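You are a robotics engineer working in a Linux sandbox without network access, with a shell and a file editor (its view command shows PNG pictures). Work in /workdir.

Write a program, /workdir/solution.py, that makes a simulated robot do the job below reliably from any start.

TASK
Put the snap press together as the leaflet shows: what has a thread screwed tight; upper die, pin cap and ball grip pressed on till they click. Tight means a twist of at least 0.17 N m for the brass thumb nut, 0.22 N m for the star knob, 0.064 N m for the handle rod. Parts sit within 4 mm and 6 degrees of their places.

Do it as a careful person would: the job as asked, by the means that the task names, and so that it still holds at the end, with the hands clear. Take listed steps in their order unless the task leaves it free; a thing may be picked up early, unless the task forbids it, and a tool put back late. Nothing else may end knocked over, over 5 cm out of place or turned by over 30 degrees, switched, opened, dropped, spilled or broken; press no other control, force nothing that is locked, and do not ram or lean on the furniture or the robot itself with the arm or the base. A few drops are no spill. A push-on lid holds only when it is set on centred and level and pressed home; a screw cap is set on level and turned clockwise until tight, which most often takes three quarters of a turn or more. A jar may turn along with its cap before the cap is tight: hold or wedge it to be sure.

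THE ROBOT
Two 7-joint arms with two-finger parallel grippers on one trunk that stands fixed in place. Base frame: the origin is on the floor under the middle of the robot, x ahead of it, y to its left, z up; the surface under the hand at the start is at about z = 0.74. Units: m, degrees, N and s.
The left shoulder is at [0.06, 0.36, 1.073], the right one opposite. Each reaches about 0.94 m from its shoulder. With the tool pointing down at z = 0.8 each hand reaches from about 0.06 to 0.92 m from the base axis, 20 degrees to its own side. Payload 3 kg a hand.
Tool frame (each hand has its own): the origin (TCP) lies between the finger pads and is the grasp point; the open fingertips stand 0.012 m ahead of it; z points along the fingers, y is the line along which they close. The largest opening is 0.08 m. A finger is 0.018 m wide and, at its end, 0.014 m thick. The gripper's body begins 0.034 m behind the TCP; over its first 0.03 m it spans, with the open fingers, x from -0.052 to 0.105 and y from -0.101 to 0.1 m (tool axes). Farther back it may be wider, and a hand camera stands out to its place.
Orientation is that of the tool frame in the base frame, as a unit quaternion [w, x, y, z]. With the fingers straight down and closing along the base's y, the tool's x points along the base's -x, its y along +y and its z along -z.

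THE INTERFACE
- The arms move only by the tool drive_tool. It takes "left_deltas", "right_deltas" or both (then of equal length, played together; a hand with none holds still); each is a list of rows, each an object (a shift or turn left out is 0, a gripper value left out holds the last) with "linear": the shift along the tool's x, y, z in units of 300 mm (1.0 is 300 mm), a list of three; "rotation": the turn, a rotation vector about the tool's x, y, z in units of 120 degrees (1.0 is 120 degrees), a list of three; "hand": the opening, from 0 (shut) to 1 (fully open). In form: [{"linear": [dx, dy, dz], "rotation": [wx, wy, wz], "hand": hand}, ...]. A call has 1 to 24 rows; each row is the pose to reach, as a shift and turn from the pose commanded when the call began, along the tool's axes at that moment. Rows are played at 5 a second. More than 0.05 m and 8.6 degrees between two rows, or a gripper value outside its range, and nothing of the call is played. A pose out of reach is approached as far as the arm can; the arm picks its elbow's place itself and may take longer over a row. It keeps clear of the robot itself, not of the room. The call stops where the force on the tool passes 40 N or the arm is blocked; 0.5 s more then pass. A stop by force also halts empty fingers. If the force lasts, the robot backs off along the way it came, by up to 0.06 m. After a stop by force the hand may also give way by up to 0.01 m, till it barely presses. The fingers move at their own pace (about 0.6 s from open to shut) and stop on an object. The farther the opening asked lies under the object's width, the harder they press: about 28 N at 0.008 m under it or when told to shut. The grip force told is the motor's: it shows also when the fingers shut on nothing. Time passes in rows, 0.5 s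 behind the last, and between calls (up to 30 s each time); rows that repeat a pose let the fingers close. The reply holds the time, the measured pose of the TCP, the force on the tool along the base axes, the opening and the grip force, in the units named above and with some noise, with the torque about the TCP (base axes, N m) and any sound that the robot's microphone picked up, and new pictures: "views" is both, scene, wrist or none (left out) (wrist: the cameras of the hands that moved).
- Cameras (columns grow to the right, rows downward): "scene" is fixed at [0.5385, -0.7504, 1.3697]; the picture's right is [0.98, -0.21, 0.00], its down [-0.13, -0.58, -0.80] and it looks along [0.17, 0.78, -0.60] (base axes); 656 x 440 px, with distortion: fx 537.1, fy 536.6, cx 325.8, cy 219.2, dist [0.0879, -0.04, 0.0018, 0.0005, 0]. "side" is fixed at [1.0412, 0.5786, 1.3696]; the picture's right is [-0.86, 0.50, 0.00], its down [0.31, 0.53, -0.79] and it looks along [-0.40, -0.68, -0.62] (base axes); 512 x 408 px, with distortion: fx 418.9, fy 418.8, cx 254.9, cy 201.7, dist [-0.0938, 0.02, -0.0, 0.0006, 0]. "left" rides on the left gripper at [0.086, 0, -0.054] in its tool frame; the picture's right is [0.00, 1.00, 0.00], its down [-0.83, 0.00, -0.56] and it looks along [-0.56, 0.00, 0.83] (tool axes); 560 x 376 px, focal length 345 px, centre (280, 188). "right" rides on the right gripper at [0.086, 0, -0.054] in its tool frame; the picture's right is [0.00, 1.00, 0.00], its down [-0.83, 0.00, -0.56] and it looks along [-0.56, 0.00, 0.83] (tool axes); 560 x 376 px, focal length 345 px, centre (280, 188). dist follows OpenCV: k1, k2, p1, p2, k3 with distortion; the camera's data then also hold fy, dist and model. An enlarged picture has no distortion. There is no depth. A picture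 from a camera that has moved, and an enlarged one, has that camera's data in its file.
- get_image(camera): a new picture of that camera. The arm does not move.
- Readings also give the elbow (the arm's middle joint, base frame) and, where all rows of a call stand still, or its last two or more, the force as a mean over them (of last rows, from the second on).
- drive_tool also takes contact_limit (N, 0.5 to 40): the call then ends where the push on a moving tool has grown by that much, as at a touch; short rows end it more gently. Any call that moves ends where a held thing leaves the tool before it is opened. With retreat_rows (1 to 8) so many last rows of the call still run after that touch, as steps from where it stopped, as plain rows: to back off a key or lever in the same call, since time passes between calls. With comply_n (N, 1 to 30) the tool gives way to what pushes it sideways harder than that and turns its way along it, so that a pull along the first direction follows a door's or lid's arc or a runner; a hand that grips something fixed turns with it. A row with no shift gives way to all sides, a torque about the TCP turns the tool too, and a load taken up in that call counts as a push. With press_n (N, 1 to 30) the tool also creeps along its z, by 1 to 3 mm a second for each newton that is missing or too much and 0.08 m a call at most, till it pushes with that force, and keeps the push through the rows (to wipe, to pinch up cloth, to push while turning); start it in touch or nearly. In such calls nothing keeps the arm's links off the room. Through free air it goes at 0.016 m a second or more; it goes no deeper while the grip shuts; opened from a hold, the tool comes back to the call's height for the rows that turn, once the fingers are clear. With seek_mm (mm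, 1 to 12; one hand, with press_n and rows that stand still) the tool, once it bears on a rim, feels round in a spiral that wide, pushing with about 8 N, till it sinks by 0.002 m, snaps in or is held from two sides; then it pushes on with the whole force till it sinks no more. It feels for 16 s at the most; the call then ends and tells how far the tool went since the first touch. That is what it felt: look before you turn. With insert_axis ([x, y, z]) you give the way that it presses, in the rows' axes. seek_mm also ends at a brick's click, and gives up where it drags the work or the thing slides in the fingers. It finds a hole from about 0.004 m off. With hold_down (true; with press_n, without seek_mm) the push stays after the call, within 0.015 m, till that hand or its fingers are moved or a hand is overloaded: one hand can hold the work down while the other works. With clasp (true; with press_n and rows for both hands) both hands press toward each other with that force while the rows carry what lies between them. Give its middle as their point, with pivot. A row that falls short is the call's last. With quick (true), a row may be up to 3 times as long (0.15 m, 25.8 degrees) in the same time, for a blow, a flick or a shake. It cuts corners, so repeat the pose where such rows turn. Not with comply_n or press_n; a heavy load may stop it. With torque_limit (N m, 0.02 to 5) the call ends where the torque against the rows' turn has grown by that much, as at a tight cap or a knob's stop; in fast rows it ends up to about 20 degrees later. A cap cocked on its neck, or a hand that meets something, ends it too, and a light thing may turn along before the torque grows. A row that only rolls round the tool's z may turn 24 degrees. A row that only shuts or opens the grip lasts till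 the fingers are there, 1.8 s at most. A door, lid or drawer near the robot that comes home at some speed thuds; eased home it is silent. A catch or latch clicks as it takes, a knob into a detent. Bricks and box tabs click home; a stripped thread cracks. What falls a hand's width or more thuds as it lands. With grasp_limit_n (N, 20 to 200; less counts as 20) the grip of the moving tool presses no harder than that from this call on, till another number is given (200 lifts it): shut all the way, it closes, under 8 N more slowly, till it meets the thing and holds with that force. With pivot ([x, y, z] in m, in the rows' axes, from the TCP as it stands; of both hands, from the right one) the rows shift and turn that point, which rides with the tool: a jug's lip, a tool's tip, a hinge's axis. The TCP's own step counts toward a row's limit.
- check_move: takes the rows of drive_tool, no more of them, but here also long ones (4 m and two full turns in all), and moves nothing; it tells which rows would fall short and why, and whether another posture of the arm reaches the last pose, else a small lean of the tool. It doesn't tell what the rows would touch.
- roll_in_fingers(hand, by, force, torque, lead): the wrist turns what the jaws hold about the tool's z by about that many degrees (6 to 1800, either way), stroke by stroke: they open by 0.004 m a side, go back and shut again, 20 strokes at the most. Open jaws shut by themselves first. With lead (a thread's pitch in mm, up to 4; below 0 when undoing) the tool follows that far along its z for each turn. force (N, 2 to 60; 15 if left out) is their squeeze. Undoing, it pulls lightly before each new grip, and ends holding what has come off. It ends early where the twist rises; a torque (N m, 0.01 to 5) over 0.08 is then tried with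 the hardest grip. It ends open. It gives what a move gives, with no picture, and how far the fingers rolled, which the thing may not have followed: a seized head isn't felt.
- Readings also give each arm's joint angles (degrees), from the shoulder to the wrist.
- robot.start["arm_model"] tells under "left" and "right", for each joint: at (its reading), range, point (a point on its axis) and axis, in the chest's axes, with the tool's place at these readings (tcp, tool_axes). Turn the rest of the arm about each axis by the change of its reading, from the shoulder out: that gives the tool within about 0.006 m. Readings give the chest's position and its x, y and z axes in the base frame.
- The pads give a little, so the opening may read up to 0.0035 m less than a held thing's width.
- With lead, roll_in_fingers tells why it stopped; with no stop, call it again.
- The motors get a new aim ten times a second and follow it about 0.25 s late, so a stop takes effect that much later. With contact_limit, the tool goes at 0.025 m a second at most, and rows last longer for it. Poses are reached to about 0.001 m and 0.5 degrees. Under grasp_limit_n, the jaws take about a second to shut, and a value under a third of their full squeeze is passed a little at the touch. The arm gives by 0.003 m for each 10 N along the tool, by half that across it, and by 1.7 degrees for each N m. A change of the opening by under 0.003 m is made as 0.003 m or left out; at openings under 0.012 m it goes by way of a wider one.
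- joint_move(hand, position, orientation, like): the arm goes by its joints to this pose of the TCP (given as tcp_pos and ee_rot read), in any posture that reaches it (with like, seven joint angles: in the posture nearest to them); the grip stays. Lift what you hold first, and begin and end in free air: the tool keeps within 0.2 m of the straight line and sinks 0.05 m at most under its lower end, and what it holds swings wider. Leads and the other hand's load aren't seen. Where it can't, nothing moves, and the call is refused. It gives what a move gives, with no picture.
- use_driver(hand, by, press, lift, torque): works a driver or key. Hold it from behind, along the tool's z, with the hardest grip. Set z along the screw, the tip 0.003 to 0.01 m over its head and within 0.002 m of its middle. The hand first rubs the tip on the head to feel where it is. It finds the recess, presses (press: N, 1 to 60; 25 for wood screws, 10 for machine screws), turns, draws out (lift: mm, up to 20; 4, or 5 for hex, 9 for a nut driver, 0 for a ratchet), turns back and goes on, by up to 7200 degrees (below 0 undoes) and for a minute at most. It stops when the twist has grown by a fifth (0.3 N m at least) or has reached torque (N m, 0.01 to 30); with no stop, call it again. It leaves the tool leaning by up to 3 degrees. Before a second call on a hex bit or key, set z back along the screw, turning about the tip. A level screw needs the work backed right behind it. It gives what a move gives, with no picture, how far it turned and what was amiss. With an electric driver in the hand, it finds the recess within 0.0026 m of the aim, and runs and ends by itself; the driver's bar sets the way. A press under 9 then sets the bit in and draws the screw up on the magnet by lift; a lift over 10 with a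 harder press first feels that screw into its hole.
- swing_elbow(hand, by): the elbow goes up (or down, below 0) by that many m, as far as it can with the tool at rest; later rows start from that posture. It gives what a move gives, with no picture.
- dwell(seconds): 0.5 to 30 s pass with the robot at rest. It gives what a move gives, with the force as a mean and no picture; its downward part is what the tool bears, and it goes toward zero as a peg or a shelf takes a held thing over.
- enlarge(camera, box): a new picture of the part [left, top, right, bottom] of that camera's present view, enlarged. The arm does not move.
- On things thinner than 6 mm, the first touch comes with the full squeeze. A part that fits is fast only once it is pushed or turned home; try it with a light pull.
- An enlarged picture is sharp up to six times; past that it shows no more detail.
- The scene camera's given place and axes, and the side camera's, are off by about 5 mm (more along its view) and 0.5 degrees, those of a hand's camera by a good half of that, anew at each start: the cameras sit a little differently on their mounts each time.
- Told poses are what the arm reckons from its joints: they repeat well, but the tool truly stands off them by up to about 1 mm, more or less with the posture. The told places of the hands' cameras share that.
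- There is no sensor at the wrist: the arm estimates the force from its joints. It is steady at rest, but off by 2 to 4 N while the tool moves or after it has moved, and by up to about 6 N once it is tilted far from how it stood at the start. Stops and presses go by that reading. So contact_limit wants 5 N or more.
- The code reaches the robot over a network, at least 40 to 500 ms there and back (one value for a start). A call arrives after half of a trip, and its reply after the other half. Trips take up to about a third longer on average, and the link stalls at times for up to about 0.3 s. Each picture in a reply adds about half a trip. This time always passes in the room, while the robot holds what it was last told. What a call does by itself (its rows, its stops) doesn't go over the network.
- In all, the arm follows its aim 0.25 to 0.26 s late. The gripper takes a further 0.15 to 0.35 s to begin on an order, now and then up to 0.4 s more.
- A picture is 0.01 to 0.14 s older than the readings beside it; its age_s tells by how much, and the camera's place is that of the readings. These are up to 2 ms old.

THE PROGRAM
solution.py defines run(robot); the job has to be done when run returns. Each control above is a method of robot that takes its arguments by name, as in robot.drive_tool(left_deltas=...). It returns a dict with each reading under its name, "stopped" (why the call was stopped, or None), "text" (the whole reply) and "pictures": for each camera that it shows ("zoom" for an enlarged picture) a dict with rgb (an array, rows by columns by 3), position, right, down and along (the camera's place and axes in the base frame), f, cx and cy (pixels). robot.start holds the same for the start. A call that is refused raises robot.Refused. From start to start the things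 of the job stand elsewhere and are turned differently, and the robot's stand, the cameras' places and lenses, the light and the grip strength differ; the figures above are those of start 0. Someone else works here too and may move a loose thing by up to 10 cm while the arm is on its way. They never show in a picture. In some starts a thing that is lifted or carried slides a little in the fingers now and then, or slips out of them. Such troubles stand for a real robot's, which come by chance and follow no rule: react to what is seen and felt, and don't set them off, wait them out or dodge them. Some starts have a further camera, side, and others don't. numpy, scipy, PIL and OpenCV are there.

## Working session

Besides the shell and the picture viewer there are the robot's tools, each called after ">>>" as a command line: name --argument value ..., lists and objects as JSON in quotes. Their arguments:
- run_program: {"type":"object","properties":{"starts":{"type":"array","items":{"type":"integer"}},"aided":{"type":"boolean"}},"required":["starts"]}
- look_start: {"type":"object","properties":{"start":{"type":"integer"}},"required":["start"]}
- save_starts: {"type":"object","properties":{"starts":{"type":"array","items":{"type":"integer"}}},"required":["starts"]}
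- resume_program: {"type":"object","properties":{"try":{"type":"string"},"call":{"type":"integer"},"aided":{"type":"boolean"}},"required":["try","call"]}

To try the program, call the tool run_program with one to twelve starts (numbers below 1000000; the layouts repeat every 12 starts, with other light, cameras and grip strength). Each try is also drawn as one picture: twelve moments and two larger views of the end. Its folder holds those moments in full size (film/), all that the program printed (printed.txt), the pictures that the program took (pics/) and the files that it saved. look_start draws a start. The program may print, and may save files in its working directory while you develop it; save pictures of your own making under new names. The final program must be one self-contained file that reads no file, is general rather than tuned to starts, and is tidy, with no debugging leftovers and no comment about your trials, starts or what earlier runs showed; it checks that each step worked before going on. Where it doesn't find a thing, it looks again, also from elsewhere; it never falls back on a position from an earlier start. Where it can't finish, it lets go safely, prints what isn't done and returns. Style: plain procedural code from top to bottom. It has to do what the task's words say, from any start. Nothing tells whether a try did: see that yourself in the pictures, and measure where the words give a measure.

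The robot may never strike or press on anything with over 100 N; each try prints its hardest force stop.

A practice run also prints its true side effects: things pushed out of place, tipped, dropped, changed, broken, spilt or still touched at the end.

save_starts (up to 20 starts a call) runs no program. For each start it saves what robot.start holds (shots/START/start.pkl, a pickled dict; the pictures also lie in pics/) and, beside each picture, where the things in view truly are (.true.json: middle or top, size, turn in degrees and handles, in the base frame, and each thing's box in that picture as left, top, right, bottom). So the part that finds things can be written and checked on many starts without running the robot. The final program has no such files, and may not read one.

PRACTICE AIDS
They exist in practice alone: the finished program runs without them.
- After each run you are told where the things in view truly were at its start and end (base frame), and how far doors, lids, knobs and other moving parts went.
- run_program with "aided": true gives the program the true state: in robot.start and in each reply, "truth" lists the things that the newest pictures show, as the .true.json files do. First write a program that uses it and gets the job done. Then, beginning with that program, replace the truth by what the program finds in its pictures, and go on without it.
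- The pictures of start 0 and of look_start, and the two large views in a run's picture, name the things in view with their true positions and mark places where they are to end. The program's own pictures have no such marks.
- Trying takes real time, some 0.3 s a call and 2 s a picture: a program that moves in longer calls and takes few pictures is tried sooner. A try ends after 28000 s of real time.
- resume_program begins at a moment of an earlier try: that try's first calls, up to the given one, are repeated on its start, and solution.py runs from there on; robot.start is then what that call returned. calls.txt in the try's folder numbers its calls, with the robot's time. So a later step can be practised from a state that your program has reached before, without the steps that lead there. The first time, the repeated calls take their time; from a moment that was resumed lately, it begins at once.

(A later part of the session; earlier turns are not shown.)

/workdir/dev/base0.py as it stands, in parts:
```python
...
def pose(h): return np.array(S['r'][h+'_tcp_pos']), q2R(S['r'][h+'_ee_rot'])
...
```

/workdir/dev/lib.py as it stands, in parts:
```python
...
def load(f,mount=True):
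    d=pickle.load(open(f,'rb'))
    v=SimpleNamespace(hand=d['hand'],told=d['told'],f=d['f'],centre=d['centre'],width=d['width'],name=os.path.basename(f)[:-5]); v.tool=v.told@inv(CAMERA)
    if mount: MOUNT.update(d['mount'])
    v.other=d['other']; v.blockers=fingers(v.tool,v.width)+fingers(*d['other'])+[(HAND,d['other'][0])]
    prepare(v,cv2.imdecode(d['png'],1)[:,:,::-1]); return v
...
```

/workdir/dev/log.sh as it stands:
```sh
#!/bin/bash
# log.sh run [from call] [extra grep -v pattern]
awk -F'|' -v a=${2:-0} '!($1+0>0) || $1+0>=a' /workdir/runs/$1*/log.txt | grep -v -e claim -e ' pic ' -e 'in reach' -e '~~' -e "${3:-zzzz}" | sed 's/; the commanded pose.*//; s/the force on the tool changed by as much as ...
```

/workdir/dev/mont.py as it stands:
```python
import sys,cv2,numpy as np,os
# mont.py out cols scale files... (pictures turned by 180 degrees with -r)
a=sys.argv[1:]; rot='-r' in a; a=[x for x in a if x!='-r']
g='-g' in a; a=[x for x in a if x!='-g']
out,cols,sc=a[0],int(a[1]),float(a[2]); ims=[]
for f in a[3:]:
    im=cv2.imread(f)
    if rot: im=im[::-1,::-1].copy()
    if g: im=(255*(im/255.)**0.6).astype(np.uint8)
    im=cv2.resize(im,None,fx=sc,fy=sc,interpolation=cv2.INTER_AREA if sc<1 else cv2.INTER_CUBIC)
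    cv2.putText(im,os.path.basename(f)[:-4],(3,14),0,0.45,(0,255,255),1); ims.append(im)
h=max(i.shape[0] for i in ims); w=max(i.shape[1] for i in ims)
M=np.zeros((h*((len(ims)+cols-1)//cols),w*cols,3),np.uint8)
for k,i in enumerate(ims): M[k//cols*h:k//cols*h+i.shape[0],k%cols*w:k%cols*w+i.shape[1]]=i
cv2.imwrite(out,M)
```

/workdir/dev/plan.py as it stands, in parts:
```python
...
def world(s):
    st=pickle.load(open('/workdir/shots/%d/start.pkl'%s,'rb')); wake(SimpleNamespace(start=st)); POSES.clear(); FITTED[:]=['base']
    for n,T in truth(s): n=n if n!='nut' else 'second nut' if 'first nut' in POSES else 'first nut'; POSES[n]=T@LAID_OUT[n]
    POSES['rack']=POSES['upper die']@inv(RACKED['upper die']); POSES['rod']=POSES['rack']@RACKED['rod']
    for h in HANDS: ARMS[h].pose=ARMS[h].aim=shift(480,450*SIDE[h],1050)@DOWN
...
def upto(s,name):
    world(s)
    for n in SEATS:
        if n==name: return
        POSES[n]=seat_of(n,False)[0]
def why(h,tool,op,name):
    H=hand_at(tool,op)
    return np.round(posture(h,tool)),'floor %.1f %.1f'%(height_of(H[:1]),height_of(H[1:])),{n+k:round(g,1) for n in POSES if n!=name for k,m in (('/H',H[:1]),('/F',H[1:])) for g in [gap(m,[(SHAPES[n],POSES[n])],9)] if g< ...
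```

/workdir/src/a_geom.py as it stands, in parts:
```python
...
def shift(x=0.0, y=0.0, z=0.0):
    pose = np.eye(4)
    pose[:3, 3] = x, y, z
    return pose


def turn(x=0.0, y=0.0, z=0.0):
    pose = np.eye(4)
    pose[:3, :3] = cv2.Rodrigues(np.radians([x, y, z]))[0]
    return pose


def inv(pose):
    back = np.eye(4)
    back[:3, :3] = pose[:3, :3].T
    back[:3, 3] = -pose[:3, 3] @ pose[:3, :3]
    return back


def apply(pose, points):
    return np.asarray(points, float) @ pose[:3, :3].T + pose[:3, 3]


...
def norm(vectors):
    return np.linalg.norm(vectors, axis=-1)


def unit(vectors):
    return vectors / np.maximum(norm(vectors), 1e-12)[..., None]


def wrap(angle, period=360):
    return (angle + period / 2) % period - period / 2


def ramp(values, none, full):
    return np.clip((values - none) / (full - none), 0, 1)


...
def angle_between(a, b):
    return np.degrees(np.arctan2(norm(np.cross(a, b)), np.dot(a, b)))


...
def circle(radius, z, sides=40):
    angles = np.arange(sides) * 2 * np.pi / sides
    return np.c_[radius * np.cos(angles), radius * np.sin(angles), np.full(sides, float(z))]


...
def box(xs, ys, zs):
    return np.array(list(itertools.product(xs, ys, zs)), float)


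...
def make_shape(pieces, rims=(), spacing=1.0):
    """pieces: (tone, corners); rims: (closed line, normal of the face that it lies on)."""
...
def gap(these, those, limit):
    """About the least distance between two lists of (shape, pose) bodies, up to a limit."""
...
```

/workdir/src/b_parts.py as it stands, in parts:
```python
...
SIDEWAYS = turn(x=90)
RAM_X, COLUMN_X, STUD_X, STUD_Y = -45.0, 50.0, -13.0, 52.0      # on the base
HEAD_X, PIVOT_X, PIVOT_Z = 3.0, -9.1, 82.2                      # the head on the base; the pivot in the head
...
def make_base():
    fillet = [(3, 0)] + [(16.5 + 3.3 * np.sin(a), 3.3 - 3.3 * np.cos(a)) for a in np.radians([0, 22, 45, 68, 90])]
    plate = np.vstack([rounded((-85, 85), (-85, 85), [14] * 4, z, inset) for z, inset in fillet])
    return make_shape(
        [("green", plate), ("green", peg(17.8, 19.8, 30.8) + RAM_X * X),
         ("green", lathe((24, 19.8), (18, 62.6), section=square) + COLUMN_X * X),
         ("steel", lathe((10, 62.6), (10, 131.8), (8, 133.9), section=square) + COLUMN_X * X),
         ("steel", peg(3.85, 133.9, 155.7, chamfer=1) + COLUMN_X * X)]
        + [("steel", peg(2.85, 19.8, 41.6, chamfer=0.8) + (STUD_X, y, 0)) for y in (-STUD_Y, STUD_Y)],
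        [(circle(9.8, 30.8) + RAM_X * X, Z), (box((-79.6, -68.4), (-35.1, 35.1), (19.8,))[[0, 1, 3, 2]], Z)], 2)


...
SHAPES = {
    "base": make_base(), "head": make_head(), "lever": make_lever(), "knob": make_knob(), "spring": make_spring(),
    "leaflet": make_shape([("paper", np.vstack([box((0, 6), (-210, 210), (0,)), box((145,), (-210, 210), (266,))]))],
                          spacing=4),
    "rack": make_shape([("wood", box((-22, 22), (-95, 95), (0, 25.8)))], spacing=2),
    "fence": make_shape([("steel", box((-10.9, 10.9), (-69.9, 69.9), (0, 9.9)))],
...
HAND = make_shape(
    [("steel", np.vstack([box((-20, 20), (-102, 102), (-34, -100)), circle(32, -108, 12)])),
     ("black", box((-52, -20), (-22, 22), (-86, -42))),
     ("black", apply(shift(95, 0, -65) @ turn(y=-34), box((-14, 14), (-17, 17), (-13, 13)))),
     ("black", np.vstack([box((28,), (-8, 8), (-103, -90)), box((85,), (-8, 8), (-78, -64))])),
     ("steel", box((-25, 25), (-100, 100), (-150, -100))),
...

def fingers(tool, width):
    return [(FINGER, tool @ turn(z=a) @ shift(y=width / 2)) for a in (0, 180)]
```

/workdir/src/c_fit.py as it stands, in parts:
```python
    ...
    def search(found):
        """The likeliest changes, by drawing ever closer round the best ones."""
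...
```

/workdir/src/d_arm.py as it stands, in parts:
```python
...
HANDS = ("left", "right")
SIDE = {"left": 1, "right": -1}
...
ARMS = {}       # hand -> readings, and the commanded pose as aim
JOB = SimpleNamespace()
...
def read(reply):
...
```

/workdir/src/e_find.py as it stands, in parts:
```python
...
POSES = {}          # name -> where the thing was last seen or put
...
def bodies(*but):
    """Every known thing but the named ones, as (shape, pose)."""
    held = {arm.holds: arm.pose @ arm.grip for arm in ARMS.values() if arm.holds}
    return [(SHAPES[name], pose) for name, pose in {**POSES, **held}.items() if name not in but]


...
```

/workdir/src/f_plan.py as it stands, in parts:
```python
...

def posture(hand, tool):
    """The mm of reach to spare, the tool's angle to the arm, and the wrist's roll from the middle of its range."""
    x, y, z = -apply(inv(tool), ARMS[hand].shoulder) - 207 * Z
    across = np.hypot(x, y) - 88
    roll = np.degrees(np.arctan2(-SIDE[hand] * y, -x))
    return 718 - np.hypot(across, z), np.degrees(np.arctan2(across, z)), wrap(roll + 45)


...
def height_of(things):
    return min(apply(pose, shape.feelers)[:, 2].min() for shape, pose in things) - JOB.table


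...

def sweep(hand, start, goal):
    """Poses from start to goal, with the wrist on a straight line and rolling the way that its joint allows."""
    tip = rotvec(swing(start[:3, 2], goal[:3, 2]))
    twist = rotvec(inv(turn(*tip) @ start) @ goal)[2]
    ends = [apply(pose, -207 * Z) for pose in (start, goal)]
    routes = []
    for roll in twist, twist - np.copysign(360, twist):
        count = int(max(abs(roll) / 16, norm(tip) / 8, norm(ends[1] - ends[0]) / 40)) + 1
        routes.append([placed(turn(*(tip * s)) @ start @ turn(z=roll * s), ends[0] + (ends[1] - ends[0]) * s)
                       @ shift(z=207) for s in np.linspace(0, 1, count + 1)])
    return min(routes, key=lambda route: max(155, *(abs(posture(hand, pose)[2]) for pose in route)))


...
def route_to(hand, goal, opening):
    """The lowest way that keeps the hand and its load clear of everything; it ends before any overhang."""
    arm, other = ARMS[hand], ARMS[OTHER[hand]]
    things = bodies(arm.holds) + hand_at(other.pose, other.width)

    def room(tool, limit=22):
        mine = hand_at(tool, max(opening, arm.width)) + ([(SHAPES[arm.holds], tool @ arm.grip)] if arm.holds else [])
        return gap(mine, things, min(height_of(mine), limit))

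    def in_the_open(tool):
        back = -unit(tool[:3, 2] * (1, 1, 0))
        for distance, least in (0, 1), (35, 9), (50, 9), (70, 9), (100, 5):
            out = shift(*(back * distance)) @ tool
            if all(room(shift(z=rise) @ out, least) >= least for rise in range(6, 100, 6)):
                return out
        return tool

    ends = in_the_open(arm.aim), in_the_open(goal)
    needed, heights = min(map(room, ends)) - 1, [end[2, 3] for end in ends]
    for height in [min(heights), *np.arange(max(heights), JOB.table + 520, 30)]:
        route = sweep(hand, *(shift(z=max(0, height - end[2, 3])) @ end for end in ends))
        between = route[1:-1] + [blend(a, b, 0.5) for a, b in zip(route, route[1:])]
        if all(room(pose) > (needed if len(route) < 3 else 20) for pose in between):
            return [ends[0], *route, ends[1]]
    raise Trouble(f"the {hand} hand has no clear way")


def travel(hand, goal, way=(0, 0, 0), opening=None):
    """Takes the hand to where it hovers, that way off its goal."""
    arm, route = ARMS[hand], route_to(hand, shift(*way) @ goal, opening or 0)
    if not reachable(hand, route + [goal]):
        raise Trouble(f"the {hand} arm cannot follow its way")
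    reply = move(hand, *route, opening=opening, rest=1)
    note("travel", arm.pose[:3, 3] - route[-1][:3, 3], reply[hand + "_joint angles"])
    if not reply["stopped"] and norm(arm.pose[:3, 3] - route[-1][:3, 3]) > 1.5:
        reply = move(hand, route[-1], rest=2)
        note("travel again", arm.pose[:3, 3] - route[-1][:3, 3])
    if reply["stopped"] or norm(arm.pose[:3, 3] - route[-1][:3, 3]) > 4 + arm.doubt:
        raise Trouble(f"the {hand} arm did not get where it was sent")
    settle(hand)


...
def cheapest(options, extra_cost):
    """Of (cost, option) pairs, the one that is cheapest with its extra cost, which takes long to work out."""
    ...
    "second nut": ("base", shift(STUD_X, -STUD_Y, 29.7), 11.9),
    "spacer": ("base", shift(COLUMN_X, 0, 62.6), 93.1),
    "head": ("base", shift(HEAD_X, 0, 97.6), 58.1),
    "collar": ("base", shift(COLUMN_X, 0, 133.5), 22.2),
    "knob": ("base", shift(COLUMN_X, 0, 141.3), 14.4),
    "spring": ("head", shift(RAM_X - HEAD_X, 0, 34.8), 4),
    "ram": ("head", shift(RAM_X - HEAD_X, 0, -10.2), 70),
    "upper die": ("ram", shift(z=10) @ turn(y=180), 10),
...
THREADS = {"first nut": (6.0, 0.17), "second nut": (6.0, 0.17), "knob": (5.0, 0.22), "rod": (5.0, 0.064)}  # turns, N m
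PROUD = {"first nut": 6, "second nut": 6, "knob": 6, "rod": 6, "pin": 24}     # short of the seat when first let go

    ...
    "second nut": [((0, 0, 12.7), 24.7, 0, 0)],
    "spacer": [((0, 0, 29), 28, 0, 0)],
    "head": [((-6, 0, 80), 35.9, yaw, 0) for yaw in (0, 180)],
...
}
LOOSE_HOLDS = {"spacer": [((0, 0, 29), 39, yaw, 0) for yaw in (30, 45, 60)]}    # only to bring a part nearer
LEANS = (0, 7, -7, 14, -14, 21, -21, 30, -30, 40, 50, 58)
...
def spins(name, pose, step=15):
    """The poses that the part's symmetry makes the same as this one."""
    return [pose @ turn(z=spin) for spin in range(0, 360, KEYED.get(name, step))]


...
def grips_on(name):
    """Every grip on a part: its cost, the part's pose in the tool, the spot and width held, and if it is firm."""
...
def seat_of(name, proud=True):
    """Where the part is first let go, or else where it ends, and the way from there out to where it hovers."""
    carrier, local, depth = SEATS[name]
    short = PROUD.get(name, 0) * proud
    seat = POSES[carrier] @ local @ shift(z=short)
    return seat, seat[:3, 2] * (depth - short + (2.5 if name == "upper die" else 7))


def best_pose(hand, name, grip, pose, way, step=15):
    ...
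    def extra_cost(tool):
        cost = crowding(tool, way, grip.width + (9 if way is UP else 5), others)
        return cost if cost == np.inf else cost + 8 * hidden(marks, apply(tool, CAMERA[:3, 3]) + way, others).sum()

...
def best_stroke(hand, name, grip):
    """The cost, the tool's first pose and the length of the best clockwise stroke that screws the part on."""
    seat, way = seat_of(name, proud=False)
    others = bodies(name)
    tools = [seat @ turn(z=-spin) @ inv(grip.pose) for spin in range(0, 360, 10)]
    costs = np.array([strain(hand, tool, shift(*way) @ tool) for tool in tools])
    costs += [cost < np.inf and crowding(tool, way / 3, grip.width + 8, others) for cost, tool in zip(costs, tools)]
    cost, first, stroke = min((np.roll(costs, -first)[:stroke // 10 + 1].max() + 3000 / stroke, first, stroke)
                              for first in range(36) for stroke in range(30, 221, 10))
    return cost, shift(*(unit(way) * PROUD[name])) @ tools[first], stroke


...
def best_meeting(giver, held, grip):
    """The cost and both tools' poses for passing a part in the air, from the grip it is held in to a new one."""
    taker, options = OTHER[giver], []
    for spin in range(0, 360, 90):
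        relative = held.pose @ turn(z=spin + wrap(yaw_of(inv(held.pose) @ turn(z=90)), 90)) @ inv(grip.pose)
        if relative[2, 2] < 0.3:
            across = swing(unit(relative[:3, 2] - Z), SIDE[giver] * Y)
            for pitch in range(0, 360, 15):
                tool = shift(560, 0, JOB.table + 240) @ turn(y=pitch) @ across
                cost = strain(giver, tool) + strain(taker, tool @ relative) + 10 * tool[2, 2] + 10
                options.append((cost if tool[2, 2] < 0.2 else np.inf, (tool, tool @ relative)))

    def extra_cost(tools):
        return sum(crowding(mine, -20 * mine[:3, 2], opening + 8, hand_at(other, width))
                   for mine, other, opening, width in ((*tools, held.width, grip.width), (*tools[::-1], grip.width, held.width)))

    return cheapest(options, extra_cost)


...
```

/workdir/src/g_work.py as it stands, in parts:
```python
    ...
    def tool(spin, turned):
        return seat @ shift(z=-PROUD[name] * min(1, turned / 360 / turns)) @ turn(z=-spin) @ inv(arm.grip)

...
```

```bash
cd /workdir; dev/log.sh 021_start97 0 'close_in\|travel \|lifted\|touch\|let go\|STATE\|slide \| press \|gripped' | cut -c1-170; echo; dev/log.sh 021_start96 172 | head -9; echo; dev/log.sh 021_start102 27 | head -6;  grep claim runs/021_start103/log.txt | grep -e rack -e leaflet
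```

```text
6|5 PLAN holder 8.40 ([ 739.76 -144.24] (right 0 30 True))
11|42 take holder 0.73 [ 739.69 -144.59  738.96   -0.      0.     -0.  ] [-0.07 -0.35 -1.04 -0.    0.   -0.  ]
19|53 grip 0.66 [ 0.18 -0.17  0.04 -0.1   0.27 -0.  ]
24|61   > drive_tool {'contact_limit': 7} stopped in row 7 (right hand): touch
28|64 SEATED holder 0.78 [ 0.   -0.04  0.33  0.1   0.17  0.  ]
28|64 PLAN lower die 22.29 ([ 844.98 -206.54] (right -7 17 True))
31|70 take lower die 0.75 [ 844.37 -206.42  756.17    0.     -0.     -0.78] [-0.61  0.12 -0.83 -0.    0.    0.  ]
39|80 grip 0.69 [-1.87 -0.2   0.85 -0.    2.6  -0.  ]
44|89   > drive_tool {'contact_limit': 7} stopped in row 7 (right hand): touch
48|92 SEATED lower die 0.75 [ 0.29  0.1  -0.62 -0.01 -0.24  0.  ]
48|92 PLAN fence 15.17 ([ 598.42 -251.36] (right 14 21.80 True))
51|96 take fence 0.85 [ 597.69 -252.07  739.33   -0.     -0.    167.98] [-0.73 -0.71 -0.67  0.    0.    0.04]
59|107 grip 0.90 [-1.23 -0.26  0.91 -0.02  0.19  0.12]
68|118 SEATED fence 0.96 [-0.59  0.16 -1.26 -0.33 -0.   -0.2 ]
68|118 PLAN first nut 82.44 ([591.2  -42.74] (left 0 24.70 True))
74|133 take first nut 0.53 [589.55 -41.49 739.65   0.    -0.     0.  ] [-1.65  1.25 -0.35  0.   -0.    0.  ]
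82|146 grip 0.59 [-0.98 -0.11  0.65  0.04 -0.52  0.  ]
87|154   > drive_tool {'contact_limit': 7} stopped in row 5 (left hand): touch
145|306   > drive_tool {'torque_limit': 0.18700000000000003} stopped in row 3 (left hand): the torque grew by the amount asked
148|310   > drive_tool {'torque_limit': 0.18700000000000003} stopped in row 3 (left hand): the torque grew by the amount asked
151|314   > drive_tool {'torque_limit': 0.18700000000000003} stopped in row 3 (left hand): the torque grew by the amount asked
152|316 tight first nut 40 2200
155|318 SEATED first nut 0.61 [ 0.39  0.58 -0.45  0.28 -0.15 -0.  ]
155|318 PLAN second nut 33.92 ([ 581.85 -120.66] (right -7 24.70 True))
161|331 take second nut 0.55 [ 581.66 -121.01  739.13   -0.      0.     -0.  ] [-0.19 -0.35 -0.87 -0.    0.   -0.  ]
169|341 grip 0.56 [-0.91  0.11  1.18  0.02 -0.59 -0.01]
173|348   > drive_tool {'contact_limit': 7} stopped in row 5 (right hand): touch
195|438   > drive_tool {'torque_limit': 0.18700000000000003} stopped in row 4 (right hand): the torque grew by the amount asked
198|442   > drive_tool {'torque_limit': 0.18700000000000003} stopped in row 4 (right hand): the torque grew by the amount asked
201|446   > drive_tool {'torque_limit': 0.18700000000000003} stopped in row 4 (right hand): the torque grew by the amount asked
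202|448 tight second nut 120 2280
205|450 SEATED second nut 0.63 [-0.16  0.25 -0.28 -0.13  0.26  0.  ]
205|450 PLAN spacer 148.05 ([858.56  85.82] (left -21 28 True) [640. 340.] (left 50 28 True))
211|471 take spacer 0.89 [857.57  87.34 739.74  -0.    -0.    89.1 ] [-0.99  1.52 -0.26 -0.   -0.    0.06]
224|494 take spacer 0.98 [640.31 340.66 739.61  -0.23   0.    45.25] [-0.27  0.67 -0.33 -0.   -0.    0.2 ]
232|506 grip 0.96 [-0.08  0.33 -0.11  0.02  0.42  0.01]
238|519   > drive_tool {'contact_limit': 7} stopped in row 6 (left hand): touch
239|525 SEEK [ 0.03 -0.57  3.38] [3.2 0.1 2. ]
240|527   > drive_tool {'contact_limit': 7} stopped in row 5 (left hand): touch
241|537 SEEK [ 0.03 -0.57  3.28] [2.4 0.4 1.5]
242|539   > drive_tool {'contact_limit': 7} stopped in row 5 (left hand): touch
243|556 SEEK [ 0.53 -0.97  3.28] [2.7 1.2 2.8]
243|556 THE spacer does not go home
247|560 SEATED spacer 0.76 [ 0.15 -0.22  1.83  0.09 -0.03  0.4 ]
247|560 PLAN head 3.55 ([640.   132.83] (right 0 35.90 True))
253|574 take head 0.79 [640.23 132.59 739.2   -0.    -0.     2.14] [ 0.22 -0.24 -0.8  -0.   -0.    0.04]
261|584 grip 0.64 [-0.39 -0.22 -0.1   0.08  0.13 -0.3 ]
265|592   > drive_tool {'contact_limit': 7} stopped in row 9 (right hand): touch
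266|596 SEEK [-1.36 -0.21  1.83] [-0.6  1.  -2.1]
267|598   > drive_tool {'contact_limit': 7} stopped in row 5 (right hand): touch
271|602 SEATED head 0.80 [ 0.45  0.07  1.37  0.01 -1.1   0.13]
271|602 PLAN collar 88.98 ([916.16 251.6 ] (left -30 33 True))
276|613 take collar 0.87 [914.76 252.44 740.02  -0.    -0.    -0.  ] [-1.4   0.84  0.02 -0.   -0.   -0.  ]
284|626 grip 0.77 [ 0.16  0.43 -0.22  0.06  0.02 -0.03]
289|636   > drive_tool {'contact_limit': 7} stopped in row 5 (left hand): touch
293|639 SEATED collar 0.81 [-0.03  0.15  1.04  0.83  0.43 -0.  ]
293|639 PLAN knob 64.31 ([820.33 299.79] (left -7 32.50 True))
296|646 take knob 0.78 [819.21 300.19 739.46  -0.    -0.    26.96] [-1.12  0.4  -0.54 -0.   -0.    4.82]
304|658 grip 0.67 [ 0.47 -0.11 -0.49  0.28 -0.57 -0.07]
308|664   > drive_tool {'contact_limit': 7} stopped in row 1 (left hand): touch
362|804   > drive_tool {'torque_limit': 0.24200000000000002} stopped in row 3 (left hand): the torque grew by the amount asked
365|809   > drive_tool {'torque_limit': 0.24200000000000002} stopped in row 3 (left hand): the torque grew by the amount asked
368|813   > drive_tool {'torque_limit': 0.24200000000000002} stopped in row 3 (left hand): the torque grew by the amount asked
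369|815 tight knob 60 2160
372|817 SEATED knob 0.72 [-0.16 -0.29 -0.83 -0.13 -0.05 13.01]
372|817 PLAN spring 9.70 ([793.26 190.99] (left -7 22.80 True))
375|823 take spring 0.49 [790.88 192.56 739.81   0.     0.    -0.  ] [-2.37  1.57 -0.19 -0.    0.   -0.  ]
383|834 grip 0.42 [-0.24  0.33 -0.71  0.09 -2.59 -0.  ]
387|841   > drive_tool {'contact_limit': 7} stopped in row 5 (left hand): touch
391|844 SEATED spring 0.56 [-2.3   0.7   0.4   0.06  0.36  0.  ]
391|844 PLAN ram 97.87 ([743.69 284.35] (left 0 16 True) (right 0 25 True))
394|852 take ram 0.79 [ 742.35  284.82  819.69    0.   -180.      0.  ] [-1.35  0.48 -0.21  0.    0.    0.  ]
403|867 grip 0.80 [ 0.57 -0.31  0.11  0.02 -0.09 -0.01]
404|867 meeting 0.49 [-1.11  0.95  0.85 -0.64  0.14  0.2 ]
404|867 both 0.73 [ 0.14  0.05 -0.03  0.04 -0.15 -0.01]
414|884 grip 0.68 [ 0.28  0.1  -0.23  0.45  0.07 -0.01]
423|900 SEATED ram 0.73 [ 0.08  0.   -0.16  0.33 -0.37 -0.  ]

172|410 press base 0.61 [-1.   -0.47  0.29] [-0.03 -0.19 -0.38]
172|410 SEATED second nut 0.64 [ 0.59  0.13 -0.34 -0.25  0.19 -0.  ]
172|410 STATE second nut
172|410 PLAN spacer 95.47 ([903.28 121.31] (left 50 28 True))
174|416 travel [-0.13 -0.03  0.01] (-16.80 -19.40 4.60 142.60 1.70 56.50 -13.60)
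176|422 travel [-0.83  0.69 -0.88] (30.60 73.30 -27.00 58.20 -29.30 12.00 -110.10)
177|422 take spacer 0.94 [902.77 123.2  739.76  -0.     0.   103.39] [-0.51  1.9  -0.24 -0.   -0.    2.21]
178|424 close_in 30 [-0.64  0.68 -0.54] [ 0.06 -0.03 -0.18] [0.1 1.3 1.6]
179|426   > drive_tool {} the left forearm leant on something, up to 38 N | stops so far: 1 | stopped in row 3 (left hand): the arm was blocked (forearm on something outside)

28|64 press base 0.75 [ 0.26 -0.17 -0.1 ] [-0.38 -0.02 -0.03]
28|64 SEATED holder 0.79 [-0.1   0.43 -0.15 -0.08  0.06 -0.  ]
28|64 STATE holder
28|64 PLAN lower die 27.56 ([ 745.23 -573.71] (right -14 17 True))
30|71 travel [ 0.55 -0.22 -0.57] (-33.80 45.30 17.20 93.50 -2.00 34.20 -50.90)
31|71 take lower die 0.09 [ 748.8  -576.81  757.05   -0.      0.     89.87] [ 3.57 -3.1   0.05 -0.   -0.    0.  ]
6|6 claim leaflet 0.47 [ 966.5  -254.71] -2 False
6|6 claim leaflet 0.37 [ 965.5 -346.7] -1 True
6|6 claim leaflet 0.24 [ 971.18 -128.27] -2 True
6|6 claim leaflet 0.15 [1039.38 -247.12] 19 False
6|6 claim rack 0.31 [ 892.58 -623.69] -90 False
6|6 claim rack 0.31 [ 907.53 -623.35] -90 True
6|6 claim rack 0.27 [ 914.34 -622.03] 90 True
6|6 claim rack 0.27 [ 899.12 -623.67] 90 True
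6|6 claim rack 0.25 [ 953.79 -624.03] -90 True
6|6 claim rack 0.21 [ 963.   -622.74] 90 True
6|6 claim rack 0.21 [1004.61 -623.89] -90 False
6|6 claim rack 0.21 [ 993.82 -623.6 ] 90 False
```

```bash
cd /workdir
ls runs/021_start96/film; python3 -c "
import pickle
st=pickle.load(open('shots/0/start.pkl','rb')); print(st['arm_model']['left'])"; python3 dev/mont.py pics/m1.png 2 1 $(ls runs/021_start96/film/*.png | tail -2)
```

```text
00_0s.png
01_43s.png
02_66s.png
03_85s.png
04_107s.png
05_127s.png
06_160s.png
07_198s.png
08_250s.png
09_294s.png
10_367s.png
11_426s.png
{'at': [5.71, 2.3, 3.58, 125.98, -0.2, 51.7, 9.38], 'range': [[-164.0, 164.0], [-99.0, 99.0], [-164.0, 164.0], [6.0, 174.0], [-164.0, 164.0], [-33.0, 179.0], [-209.0, 119.0]], 'point': [[0.06, 0.36, 0.0], [0.06, 0.36, 0.0], [0.0726, 0.3587, 0.3157], [0.154, 0.3454, 0.3124], [0.5018, 0.288, 0.1394], [0.5018, 0.288, 0.1394], [0.5887, 0.2737, 0.0324]], 'axis': [[0.0, 0.0, -1.0], [0.0996, 0.995, 0.0], [-0.0399, 0.004, -0.9992], [0.1615, 0.9869, -0.0025], [-0.7745, 0.1283, 0.6194], [0.1636, 0.9865, 0.0002], [-0.0006, -0.0002, 1.0]], 'slides': [False, False, False, False, False, False, False], 'tcp': [0.5888, 0.2737, -0.0676], 'tool_axes': [[-1.0, 0.0007, -0.0006], [0.0007, 1.0, 0.0002], [0.0006, 0.0002, -1.0]]}
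```

View /workdir/pics/m1.png

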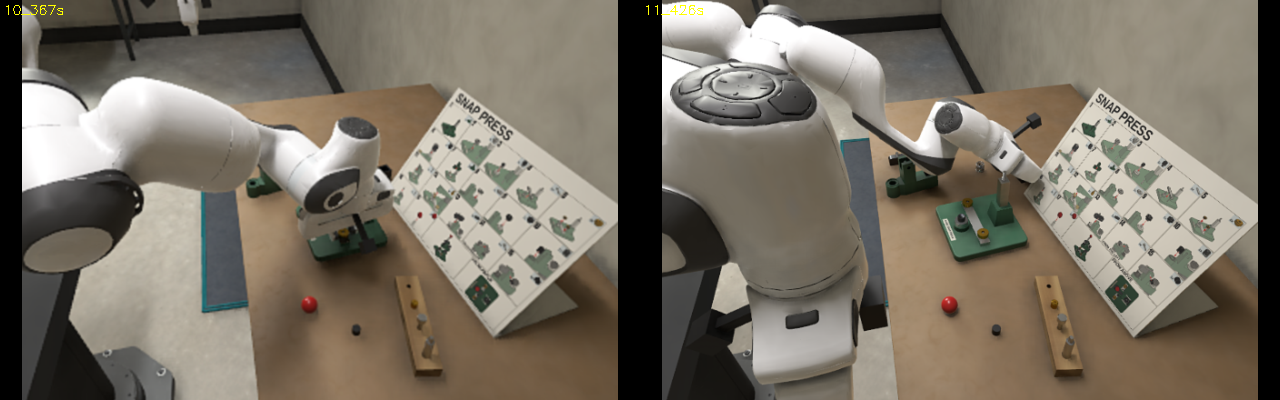

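```bash
cd /workdir && cat > dev/fk.py <<'E'
__name__='x'
exec(open('/workdir/dev/plan.py').read())
import re
world(0); AM=JOB.robot.start['arm_model']
def fk(h,q):
    m=AM[h]; T=shift(0,0,1072.8); out=[]
    for k in range(7):
        p=np.array(m['point'][k])*1000; a=np.array(m['axis'][k]); out.append((apply(T,p),T[:3,:3]@a))
        T=T@shift(*p)@turn(*(a*(q[k]-m['at'][k])))@shift(*-p)
    t=shift(*(np.array(m['tcp'])*1000)); t[:3,:3]=np.array(m['tool_axes']).T
    return T@t,out
def logged(pat):
    Q=[]
    for f in glob.glob(pat):
        for l in open(f):
            m=re.search(r'travel (left|right) .*\((.*)\)',l)
            if m: Q.append((m[1],np.array(m[2].split(),float)))
    return Q
E
sed -i 's/note("travel", arm.pose/note("travel", hand, arm.pose/' src/f_plan.py
cat > /tmp/t.py <<'E'
exec(open('/workdir/dev/fk.py').read())
T,J=fk('left',[30.6,73.3,-27,58.2,-29.3,12,-110.1]); print(T[:3,3],T[:3,2],'W',J[5],'fore',J[4][1],'E',J[3][0]); print(apply(POSES['head'],box((-23,4),(-18,18),(94.7,))))
def post2(h,tool):
    S=ARMS[h].shoulder; F=apply(tool,-207*Z); z=tool[:3,2]; back=unit(S-F)
    for _ in range(3):
        W=F+88*unit(back-z*(back@z)); d=norm(S-W); u=(S-W)/d
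        a=np.arccos(np.clip((d*d+392.8**2-326.6**2)/(2*d*392.8),-1,1))+np.radians(12)
        back=np.cos(a)*u+np.sin(a)*unit(Z-u*u[2])
    x,y,_=-(back@tool[:3,:3])
    return W,719.4-d,wrap(np.degrees(np.arctan2(-SIDE[h]*y,-x))+45),angle_between(-back,z)
seen=set()
for f in glob.glob('runs/021_start9*/log.txt'):
  for l in open(f):
    m=re.search(r'travel \[.*\((.*)\)',l)
    if m:
        q=np.array(m[1].split(),float)
        if tuple((q/15).round()) in seen: continue
        seen.add(tuple((q/15).round()))
        T,J=fk('left',q); W,sp,roll,bend=post2('left',T); p=posture('left',T)
        print(q.round(),'spare %.0f: %.0f %.0f'%(719.4-norm(J[5][0]-ARMS['left'].shoulder),p[0],sp),'roll %.0f: %.0f %.0f'%(q[6]+45,p[2],roll),'bend %.0f %.0f'%(p[1],bend),'dW %.0f'%norm(W-J[5][0]))
E
python3 /tmp/t.py
```

```text
[900.88 122.03 820.38] [ 0.75  0.15 -0.64] W (array([710.  , 168.12, 930.15]), array([0.52, 0.46, 0.72])) fore [-0.82  0.04  0.57] E [ 357.73  227.4  1093.18]
[[593.64 124.29 834.7 ]
 [585.54 159.36 834.7 ]
 [619.95 130.36 834.7 ]
 [611.85 165.44 834.7 ]]
[ -0. -19. -11. 142.  -4.  57.  -9.] spare 330: 328 330 roll 36: 33 33 bend 118 57 dW 5
[  4.  44.  14.  94. -14.  44. -35.] spare 120: 119 121 roll 10: 2 2 bend 85 43 dW 13
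[ 15.  51.  15.  83. -15.  48. -26.] spare 84: 84 85 roll 19: 11 11 bend 85 47 dW 13
[  3.  62.  11.  58. -11.  61. -36.] spare 26: 25 27 roll 9: 4 4 bend 87 61 dW 6
[ 16.  50.  14.  82. -14.  49. -26.] spare 82: 82 83 roll 19: 12 12 bend 85 48 dW 11
[-10. -19.  -2. 142.  -1.  57. -11.] spare 333: 331 333 roll 34: 33 33 bend 118 57 dW 1
[ 30.  45.  13.  97.   5.  30. -59.] spare 130: 129 128 roll -14: -11 -24 bend 74 32 dW 14
[ 19.  55.  10.  77.   6.  42. -65.] spare 67: 66 66 roll -20: -16 -25 bend 76 43 dW 8
[ 35.  58.  10.  70.  -3.  48. -48.] spare 50: 49 50 roll -3: -5 -8 bend 79 48 dW 8
[ 41.  55. -17.  78.  11.  45.  49.] spare 70: 69 70 roll 94: 100 104 bend 80 45 dW 15
[ 21. -23. -32. 142. -14.  58.  -1.] spare 332: 333 334 roll 44: 33 33 bend 118 57 dW 17
[ 16.  35.  14. 116.  -7.  26. -42.] spare 203: 202 203 roll 3: -2 -9 bend 77 26 dW 18
[  7.  54.  18.  80. -11.  47. -75.] spare 76: 75 77 roll -30: -36 -41 bend 83 47 dW 16
[  31.   73.  -27.   58.  -29.   12. -110.] spare 27: 28 26 roll -65: -83 -41 bend 37 22 dW 1
[  7.  61.   7.  60.  -4.  52. -17.] spare 30: 28 30 roll 28: 26 25 bend 79 52 dW 5
[ 10.  31.   8. 117. -25.  41. -41.] spare 211: 214 213 roll 4: -13 -0 bend 90 40 dW 6
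[ 25.  61.  14.  63. -28.  64. -58.] spare 36: 36 37 roll -13: -25 -19 bend 90 62 dW 8
[ -7. -19.  -5. 142.  -2.  57. -10.] spare 333: 331 333 roll 35: 33 33 bend 118 57 dW 2
[ 25.  42.  13.  99. -14.  40. -59.] spare 137: 136 138 roll -14: -23 -23 bend 84 39 dW 13
[32. 50. -7. 84.  8. 47. 33.] spare 86: 85 86 roll 78: 82 82 bend 84 47 dW 6
[ 14. -21. -25. 142. -10.  58.  -3.] spare 331: 331 332 roll 42: 34 34 bend 118 57 dW 13
[ 14.  29.   9. 125.  -2.  20. -36.] spare 248: 246 247 roll 9: 8 0 bend 76 21 dW 12
[  8.  54.  20.  80. -12.  49. -86.] spare 74: 73 74 roll -42: -48 -53 bend 84 49 dW 17
[-19. -19.   7. 142.   3.  56. -15.] spare 332: 330 332 roll 30: 33 32 bend 118 57 dW 3
[ 25.  67. -10.  56.   1.  38.  21.] spare 22: 21 22 roll 66: 67 71 bend 63 38 dW 8
[-24.  29.  26. 129.  20.  10. -67.] spare 266: 268 257 roll -22: -7 -49 bend 66 17 dW 21
[ 72.  60. -64. 133. -23.  -5. -78.] spare 286: 290 253 roll -33: -53 11 bend 53 39 dW 55
[  64.   53.  -45.   90.  -20.   17. -104.] spare 105: 106 94 roll -60: -73 -33 bend 56 34 dW 30
[ 45. -32. -53. 140. -28.  63.  10.] spare 322: 328 329 roll 55: 33 33 bend 118 57 dW 34
[ 26.  53.  23.  71. -21.  60.  48.] spare 52: 52 53 roll 93: 84 84 bend 90 58 dW 15
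[ 12.  45.  25.  68. -18.  72.  22.] spare 45: 44 46 roll 67: 59 59 bend 101 70 dW 13
[-22. -20.  10. 143.   4.  57. -15.] spare 333: 332 333 roll 30: 33 33 bend 118 57 dW 5
[ 27.  77. -35.  53.  46.  30.  -9.] spare 18: 21 22 roll 36: 55 60 bend 49 24 dW 35
[  26.   59.  -10.   53.   42.   71. -100.] spare 18: 20 19 roll -55: -41 -53 bend 90 69 dW 5
[ 23.  59. -28.  72.  36.  51. -52.] spare 56: 59 60 roll -7: 10 7 bend 79 46 dW 22
[ 48.  63. -42.  52.  33.  71.  51.] spare 17: 18 19 roll 96: 107 109 bend 91 67 dW 21
[ 33.  56. -27.  78.  34.  47. -35.] spare 70: 73 74 roll 10: 27 25 bend 78 42 dW 23
[ 62.  46. -38.  87.  29.  52.  16.] spare 95: 97 99 roll 61: 77 80 bend 87 48 dW 28
[ 32.  45. -30.  93.  28.  50. -55.] spare 115: 118 119 roll -10: 6 6 bend 88 46 dW 24
[ 14.  23.   5. 124. 105.  78. -88.] spare 239: 269 242 roll -43: 5 -43 bend 70 80 dW 4
[ -5.  21.  12. 128.  93.  84. -89.] spare 262: 295 265 roll -44: 4 -44 bend 84 87 dW 4
[32. 33. -4. 83.  2. 63.  4.] spare 85: 84 85 roll 48: 50 50 bend 101 63 dW 2
```

```bash
cd /workdir && python3 - <<'E'
p='/workdir/src/b_parts.py'; s=open(p).read()
s=s.replace('''

def fingers(''','''# The forearm: origin in the wrist, z toward the elbow, y along the wrist's hinge toward the side that bulges.
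FOREARM = make_shape(
    [("steel", apply(SIDEWAYS, np.vstack([circle(50, 56, 12), circle(50, -110, 12), circle(40, -131, 12)]))),
     ("steel", np.vstack([circle(35, 0, 12) + 95 * Y, circle(58, 200, 12)])),
     ("steel", np.vstack([circle(58, z, 12) for z in (200, 330)]))], spacing=12)


def fingers(''')
s=s.replace('(18, 62.6)','(18, 62.8)').replace('(10, 62.6)','(10, 62.8)')
open(p,'w').write(s)
p='/workdir/src/f_plan.py'; s=open(p).read()
a=s.index('def posture'); b=s.index('def sweep')
s=s[:a]+'''def posture(hand, tool, lift=0.5):
    """The mm of reach to spare, the wrist's bend, its roll from the middle of its range, and the forearm's pose.

    The arm picks its elbow's place itself, so the forearm's slope is only known as a share, lift, of the steepest.
    """
    along, flange = tool[:3, 2], apply(tool, -207 * Z)
    back = unit(ARMS[hand].shoulder - flange)
    for _ in range(2):
        wrist = flange + 88 * unit(back - along * (back @ along))
        span, line = norm(ARMS[hand].shoulder - wrist), unit(ARMS[hand].shoulder - wrist)
        slope = lift * (0.2 + np.arccos(min(1, (span ** 2 + 393 ** 2 - 327 ** 2) / (2 * span * 393))))
        back = np.cos(slope) * line + np.sin(slope) * unit(Z - line * line[2])
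    x, y, z = -back @ tool[:3, :3]
    hinge = SIDE[hand] * unit(tool[:3, :3] @ (-y, x, 0))
    forearm = shift(*wrist)
    forearm[:3, :3] = np.c_[np.cross(hinge, back), hinge, back]
    return 718 - span, np.degrees(np.arccos(z)), wrap(np.degrees(np.arctan2(-SIDE[hand] * y, -x)) + 45), forearm


def strain(hand, *tools):
    """How awkward the worst of these poses is for the arm; infinite where one is out of reach."""
    spare, bend, roll = np.array([posture(hand, tool)[:3] for tool in tools]).T
    spare, bend, roll = spare.min(), bend.min(), abs(roll).max()
    if spare < 0 or bend < 10 or roll > 152:
        return np.inf
    flange = min(apply(tool, -207 * Z)[2] for tool in tools) - JOB.table
    return (40 * ramp(spare, 22, 0) + 30 * ramp(bend, 35, 10) + 15 * ramp(roll, 115, 152) + roll / 40
            + 60 * ramp(flange, 105, 50))


def hand_at(tool, opening):
    return [(HAND, tool), *fingers(tool, opening)]


def room(mine, things, limit):
    """How far these bodies are from the things and from the table, up to a limit."""
    lowest = min((shape.feelers @ pose[2, :3]).min() + pose[2, 3] for shape, pose in mine)
    return gap(mine, things, min(limit, lowest - JOB.table))


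def elbow_room(hand, tool, things):
    return room([(FOREARM, posture(hand, tool, lift)[3]) for lift in (0.2, 0.8)], things, 30)


def crowding(hand, tool, way, opening, things):
    """The cost of what is near the arm at that pose and on its straight way out; infinite if they touch."""
    least = 9.0
    for distance in dict.fromkeys([0, *np.linspace(min(8, norm(way)), norm(way), 2 + int(norm(way) / 15))]):
        mine = hand_at(shift(*(unit(way) * distance)) @ tool, opening)
        nearest = min(room(mine[:1], things, least + 2) - 2, room(mine[1:], things, least))
        if nearest < (1.5 if distance else 0.6):
            return np.inf
        least = min(least, nearest if distance else least)
    forearm = elbow_room(hand, tool, things)
    return 25 * ramp(least, 6, 1.5) + 5 * ramp(least, 9, 6) + (60 * ramp(forearm, 30, 0) if forearm > 3 else np.inf)


'''+s[b:]
s=s.replace('''    def room(tool, limit=22):
        mine = hand_at(tool, max(opening, arm.width)) + ([(SHAPES[arm.holds], tool @ arm.grip)] if arm.holds else [])
        return gap(mine, things, min(height_of(mine), limit))
''','''    def clearance(tool, limit=22):
        load = [(SHAPES[arm.holds], tool @ arm.grip)] if arm.holds else []
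        return room(hand_at(tool, max(opening, arm.width)) + load + [(FOREARM, posture(hand, tool)[3])], things, limit)
''').replace('all(room(shift','all(clearance(shift').replace('map(room, ends)','map(clearance, ends)').replace('all(room(pose)','all(clearance(pose)')
s=s.replace('cost = crowding(tool,','cost = crowding(hand, tool,').replace('and crowding(tool,','and crowding(hand, tool,')
a=s.index('        return sum(crowding(mine'); b=s.index('\n    return cheapest(options, extra_cost)')
s=s[:a]+'''        return (crowding(giver, tools[0], -20 * tools[0][:3, 2], held.width + 6, hand_at(tools[1], grip.width))
                + crowding(taker, tools[1], -20 * tools[1][:3, 2], grip.width + 9, hand_at(tools[0], held.width)))
'''+s[b:]
s=s.replace('shift(COLUMN_X, 0, 62.6), 93.1','shift(COLUMN_X, 0, 64.8), 91').replace('shift(HEAD_X, 0, 97.6), 58.1','shift(HEAD_X, 0, 99.8), 56').replace('shift(COLUMN_X, 0, 133.5), 22.2','shift(COLUMN_X, 0, 134.8), 21').replace('shift(COLUMN_X, 0, 141.3), 14.4','shift(COLUMN_X, 0, 142.7), 13').replace('0, -10.2), 70','0, -10.8), 70')
open(p,'w').write(s)
E
sed -i 's/height_of(H\[:1\]),height_of(H\[1:\])/room(H[:1],[],99),room(H[1:],[],99)/; s/np.round(posture(h,tool))/np.round(posture(h,tool)[:3])/' dev/plan.py
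cat > /tmp/t.py <<'E'
exec(open('/workdir/dev/fk.py').read())
for s,q in (0,[30.6,73.3,-27,58.2,-29.3,12,-110.1]),(1,[64,53,-45,90,-20,17,-104]),(1,[72,60,-64,133,-23,-5,-78]):
    upto(s,'spacer'); T,J=fk('left',q); F=shift(*J[5][0]); F[:3,:3]=np.c_[np.cross(-J[5][1],J[4][1]),-J[5][1],J[4][1]]
    print(F[:3,1],[(posture('left',T,l)[3][:3,1],round(posture('left',T,l)[1])) for l in (.2,.5,.8)],[round(room([(FOREARM,shift(z=-d)@F)],bodies(),99)) for d in (0,20,40,60,90)],elbow_room('left',T,bodies()))
E
python3 /tmp/t.py; export OMP_NUM_THREADS=1 ONLY=holder,spacer,collar,knob,pin,cap; (timeout 550 python3 dev/plan.py 0 1 2 3 4 5 & timeout 550 python3 dev/plan.py 6 7 8 9 10 11; wait)
```

```text
[-0.52 -0.46 -0.72] [(array([-0.42, -0.64, -0.64]), 33), (array([-0.49, -0.53, -0.69]), 28), (array([-0.54, -0.43, -0.73]), 24)] [0, 0, 0, 0, -21] 7.42724339734038
[-0.54 -0.41 -0.74] [(array([-0.48, -0.52, -0.71]), 51), (array([-0.56, -0.37, -0.74]), 43), (array([-0.62, -0.19, -0.76]), 38)] [96, 84, 76, 68, 59] 30
[-0.58 -0.3  -0.76] [(array([-0.46, -0.44, -0.77]), 47), (array([-0.64, -0.22, -0.74]), 40), (array([-0.77,  0.04, -0.63]), 38)] [99, 86, 66, 46, 16] 30
0 holder c9 r0; spacer c155 l40; collar c107 l30>T>r-7; knob c114 l0>T>r-7; pin c52 r40; cap c20 r0; 
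6 holder c34 r-30; spacer c151 l-21>T>l50 t6; collar c40 l-14; knob c81 l-7; pin c79 r-21; cap c31 r-14; 
7 holder c10 r0; spacer c179 l-30>T>r50 t6; collar c41 l-14; knob c238 l40*>T>l-14; pin c72 r58; cap c20 r0; 
1 holder c8 r0; spacer c154 l-21>T>l50 t7; collar c102 l40; knob c67 l-7; pin c42 r-30; cap c20 r0; 
2 holder c8 r0; spacer c111 l0>T>l50 t6; collar c138 l-30; knob c76 l7; pin c51 r40; cap c20 r0; 
8 holder c9 l0; spacer c210 l30*>T>r50 t7; collar c139 l-30>T>r-14; knob NONE; pin c75 r58; cap c21 r0; 
3 holder c66 r-30; spacer c154 l40; collar c126 l-30>T>l0; knob c44 l0; pin c83 r-21; cap c20 r0; 
4 holder c8 r0; spacer c148 l30>T>l50 t8; collar c81 l-14; knob c98 l-14; pin c50 r-30; cap c20 r0; 
9 holder c36 r30; spacer c135 l40 t12; collar NONE; knob c105 l-14; pin c115 r-14>l0 t8; cap c30 r-7; 
5 holder c9 r0; spacer c156 l-30>T>l50 t5; collar c40 l-14; knob c160 l30>T>r-7; pin c66 r58; cap c20 r0; 
10 holder c9 r0; spacer c198 l-30*>T>l50 t6; collar c91 l-14; knob c154 l-14>T>r-14; pin c59 r50; cap c20 r0; 
11 holder c8 r0; spacer c178 l40; collar c50 l-14; knob c89 l7; pin c52 r40; cap c20 r0; 
```

```bash
cd /workdir && python3 - <<'E'
p='/workdir/src/f_plan.py'; s=open(p).read()
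s=s.replace('"rod": 6, "pin": 24}','"rod": 6, "pin": 24, "spacer": 27}').replace('"spacer": [((0, 0, 29), 28, 0, 0)]','"spacer": [((0, 0, 35), 28, 0, 0)]').replace('((0, 0, 29), 39, yaw, 0)','((0, 0, 31), 39, yaw, 0)')
s=s.replace('(60 * ramp(forearm, 30, 0) if forearm > 3 else np.inf)','(60 * ramp(forearm, 35, 10) if forearm > 12 else np.inf)').replace('things, 30)','things, 35)')
open(p,'w').write(s)
E
cat > /tmp/t.py <<'E'
__name__='x'
exec(open('/workdir/dev/plan.py').read())
name='knob'; upto(8,name); seat,way=seat_of(name,False)
for g in grips_on(name):
    if g.lean in (-14,-21,21):
        for p in spins(name,seat,10):
            T=p@inv(g.pose)
            for h in HANDS:
              if posture(h,T)[0]>0 and abs(T[1,2])<T[0,2]*.7: print(h[0],g.lean,round(np.degrees(np.arctan2(T[1,2],T[0,2]))),round(posture(h,shift(*way)@T)[0]),str(why(h,T,g.width+8,name)[::2]).replace('np.float64',''))
E
python3 /tmp/t.py
```

```text
r -14 -3 8 (array([ 9., 69., 75.]), {})
r -14 7 12 (array([12., 67., 64.]), {})
r -14 17 13 (array([14., 66., 53.]), {'head/H': (5.5)})
r -14 27 14 (array([14., 66., 41.]), {'head/H': (1.8), 'head/F': (6.6)})
r -14 -13 4 (array([ 5., 72., 86.]), {})
l 21 -33 18 (array([  18.,   57., -143.]), {'head/H': 0.0, 'head/F': (3.9)})
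r 21 -33 3 (array([  3.,  73., -70.]), {'head/H': 0.0, 'head/F': (3.9)})
l 21 -23 18 (array([  18.,   57., -131.]), {'head/H': 0.0, 'head/F': (7.1)})
r 21 -23 13 (array([ 13.,  67., -80.]), {'head/H': 0.0, 'head/F': (7.1)})
l 21 -13 16 (array([  17.,   58., -118.]), {'head/H': 0.0})
r 21 -13 21 (array([ 22.,  62., -91.]), {'head/H': 0.0})
l 21 -3 13 (array([  13.,   60., -107.]), {'head/H': 0.0})
r 21 -3 28 (array([  28.,   59., -102.]), {'head/H': 0.0})
l 21 7 7 (array([  7.,  64., -95.]), {'head/H': 0.0})
r 21 7 33 (array([  33.,   56., -114.]), {'head/H': 0.0})
r 21 17 35 (array([  35.,   55., -126.]), {'head/H': 0.0, 'head/F': (7.1)})
r 21 27 35 (array([  36.,   55., -139.]), {'head/H': 0.0, 'head/F': (3.9)})
l -21 -3 13 (array([13., 60., 73.]), {'head/H': (7.2)})
r -21 -3 28 (array([28., 59., 78.]), {'head/H': (7.2)})
l -21 7 7 (array([ 7., 64., 85.]), {'head/H': (5.8)})
r -21 7 33 (array([33., 56., 66.]), {'head/H': (5.8)})
r -21 17 35 (array([35., 55., 54.]), {'head/H': (1.8), 'head/F': (7.1)})
r -21 27 35 (array([36., 55., 41.]), {'head/H': 0.0, 'head/F': (3.9)})
l -21 -33 18 (array([18., 57., 37.]), {'head/H': 0.0, 'head/F': (3.9)})
r -21 -33 3 (array([  3.,  73., 110.]), {'head/H': 0.0, 'head/F': (3.9)})
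l -21 -23 18 (array([18., 57., 49.]), {'head/H': (1.6), 'head/F': (7.1)})
r -21 -23 13 (array([ 13.,  67., 100.]), {'head/H': (1.6), 'head/F': (7.1)})
l -21 -13 16 (array([17., 58., 62.]), {'head/H': (5.8)})
r -21 -13 21 (array([22., 62., 89.]), {'head/H': (5.8)})
```

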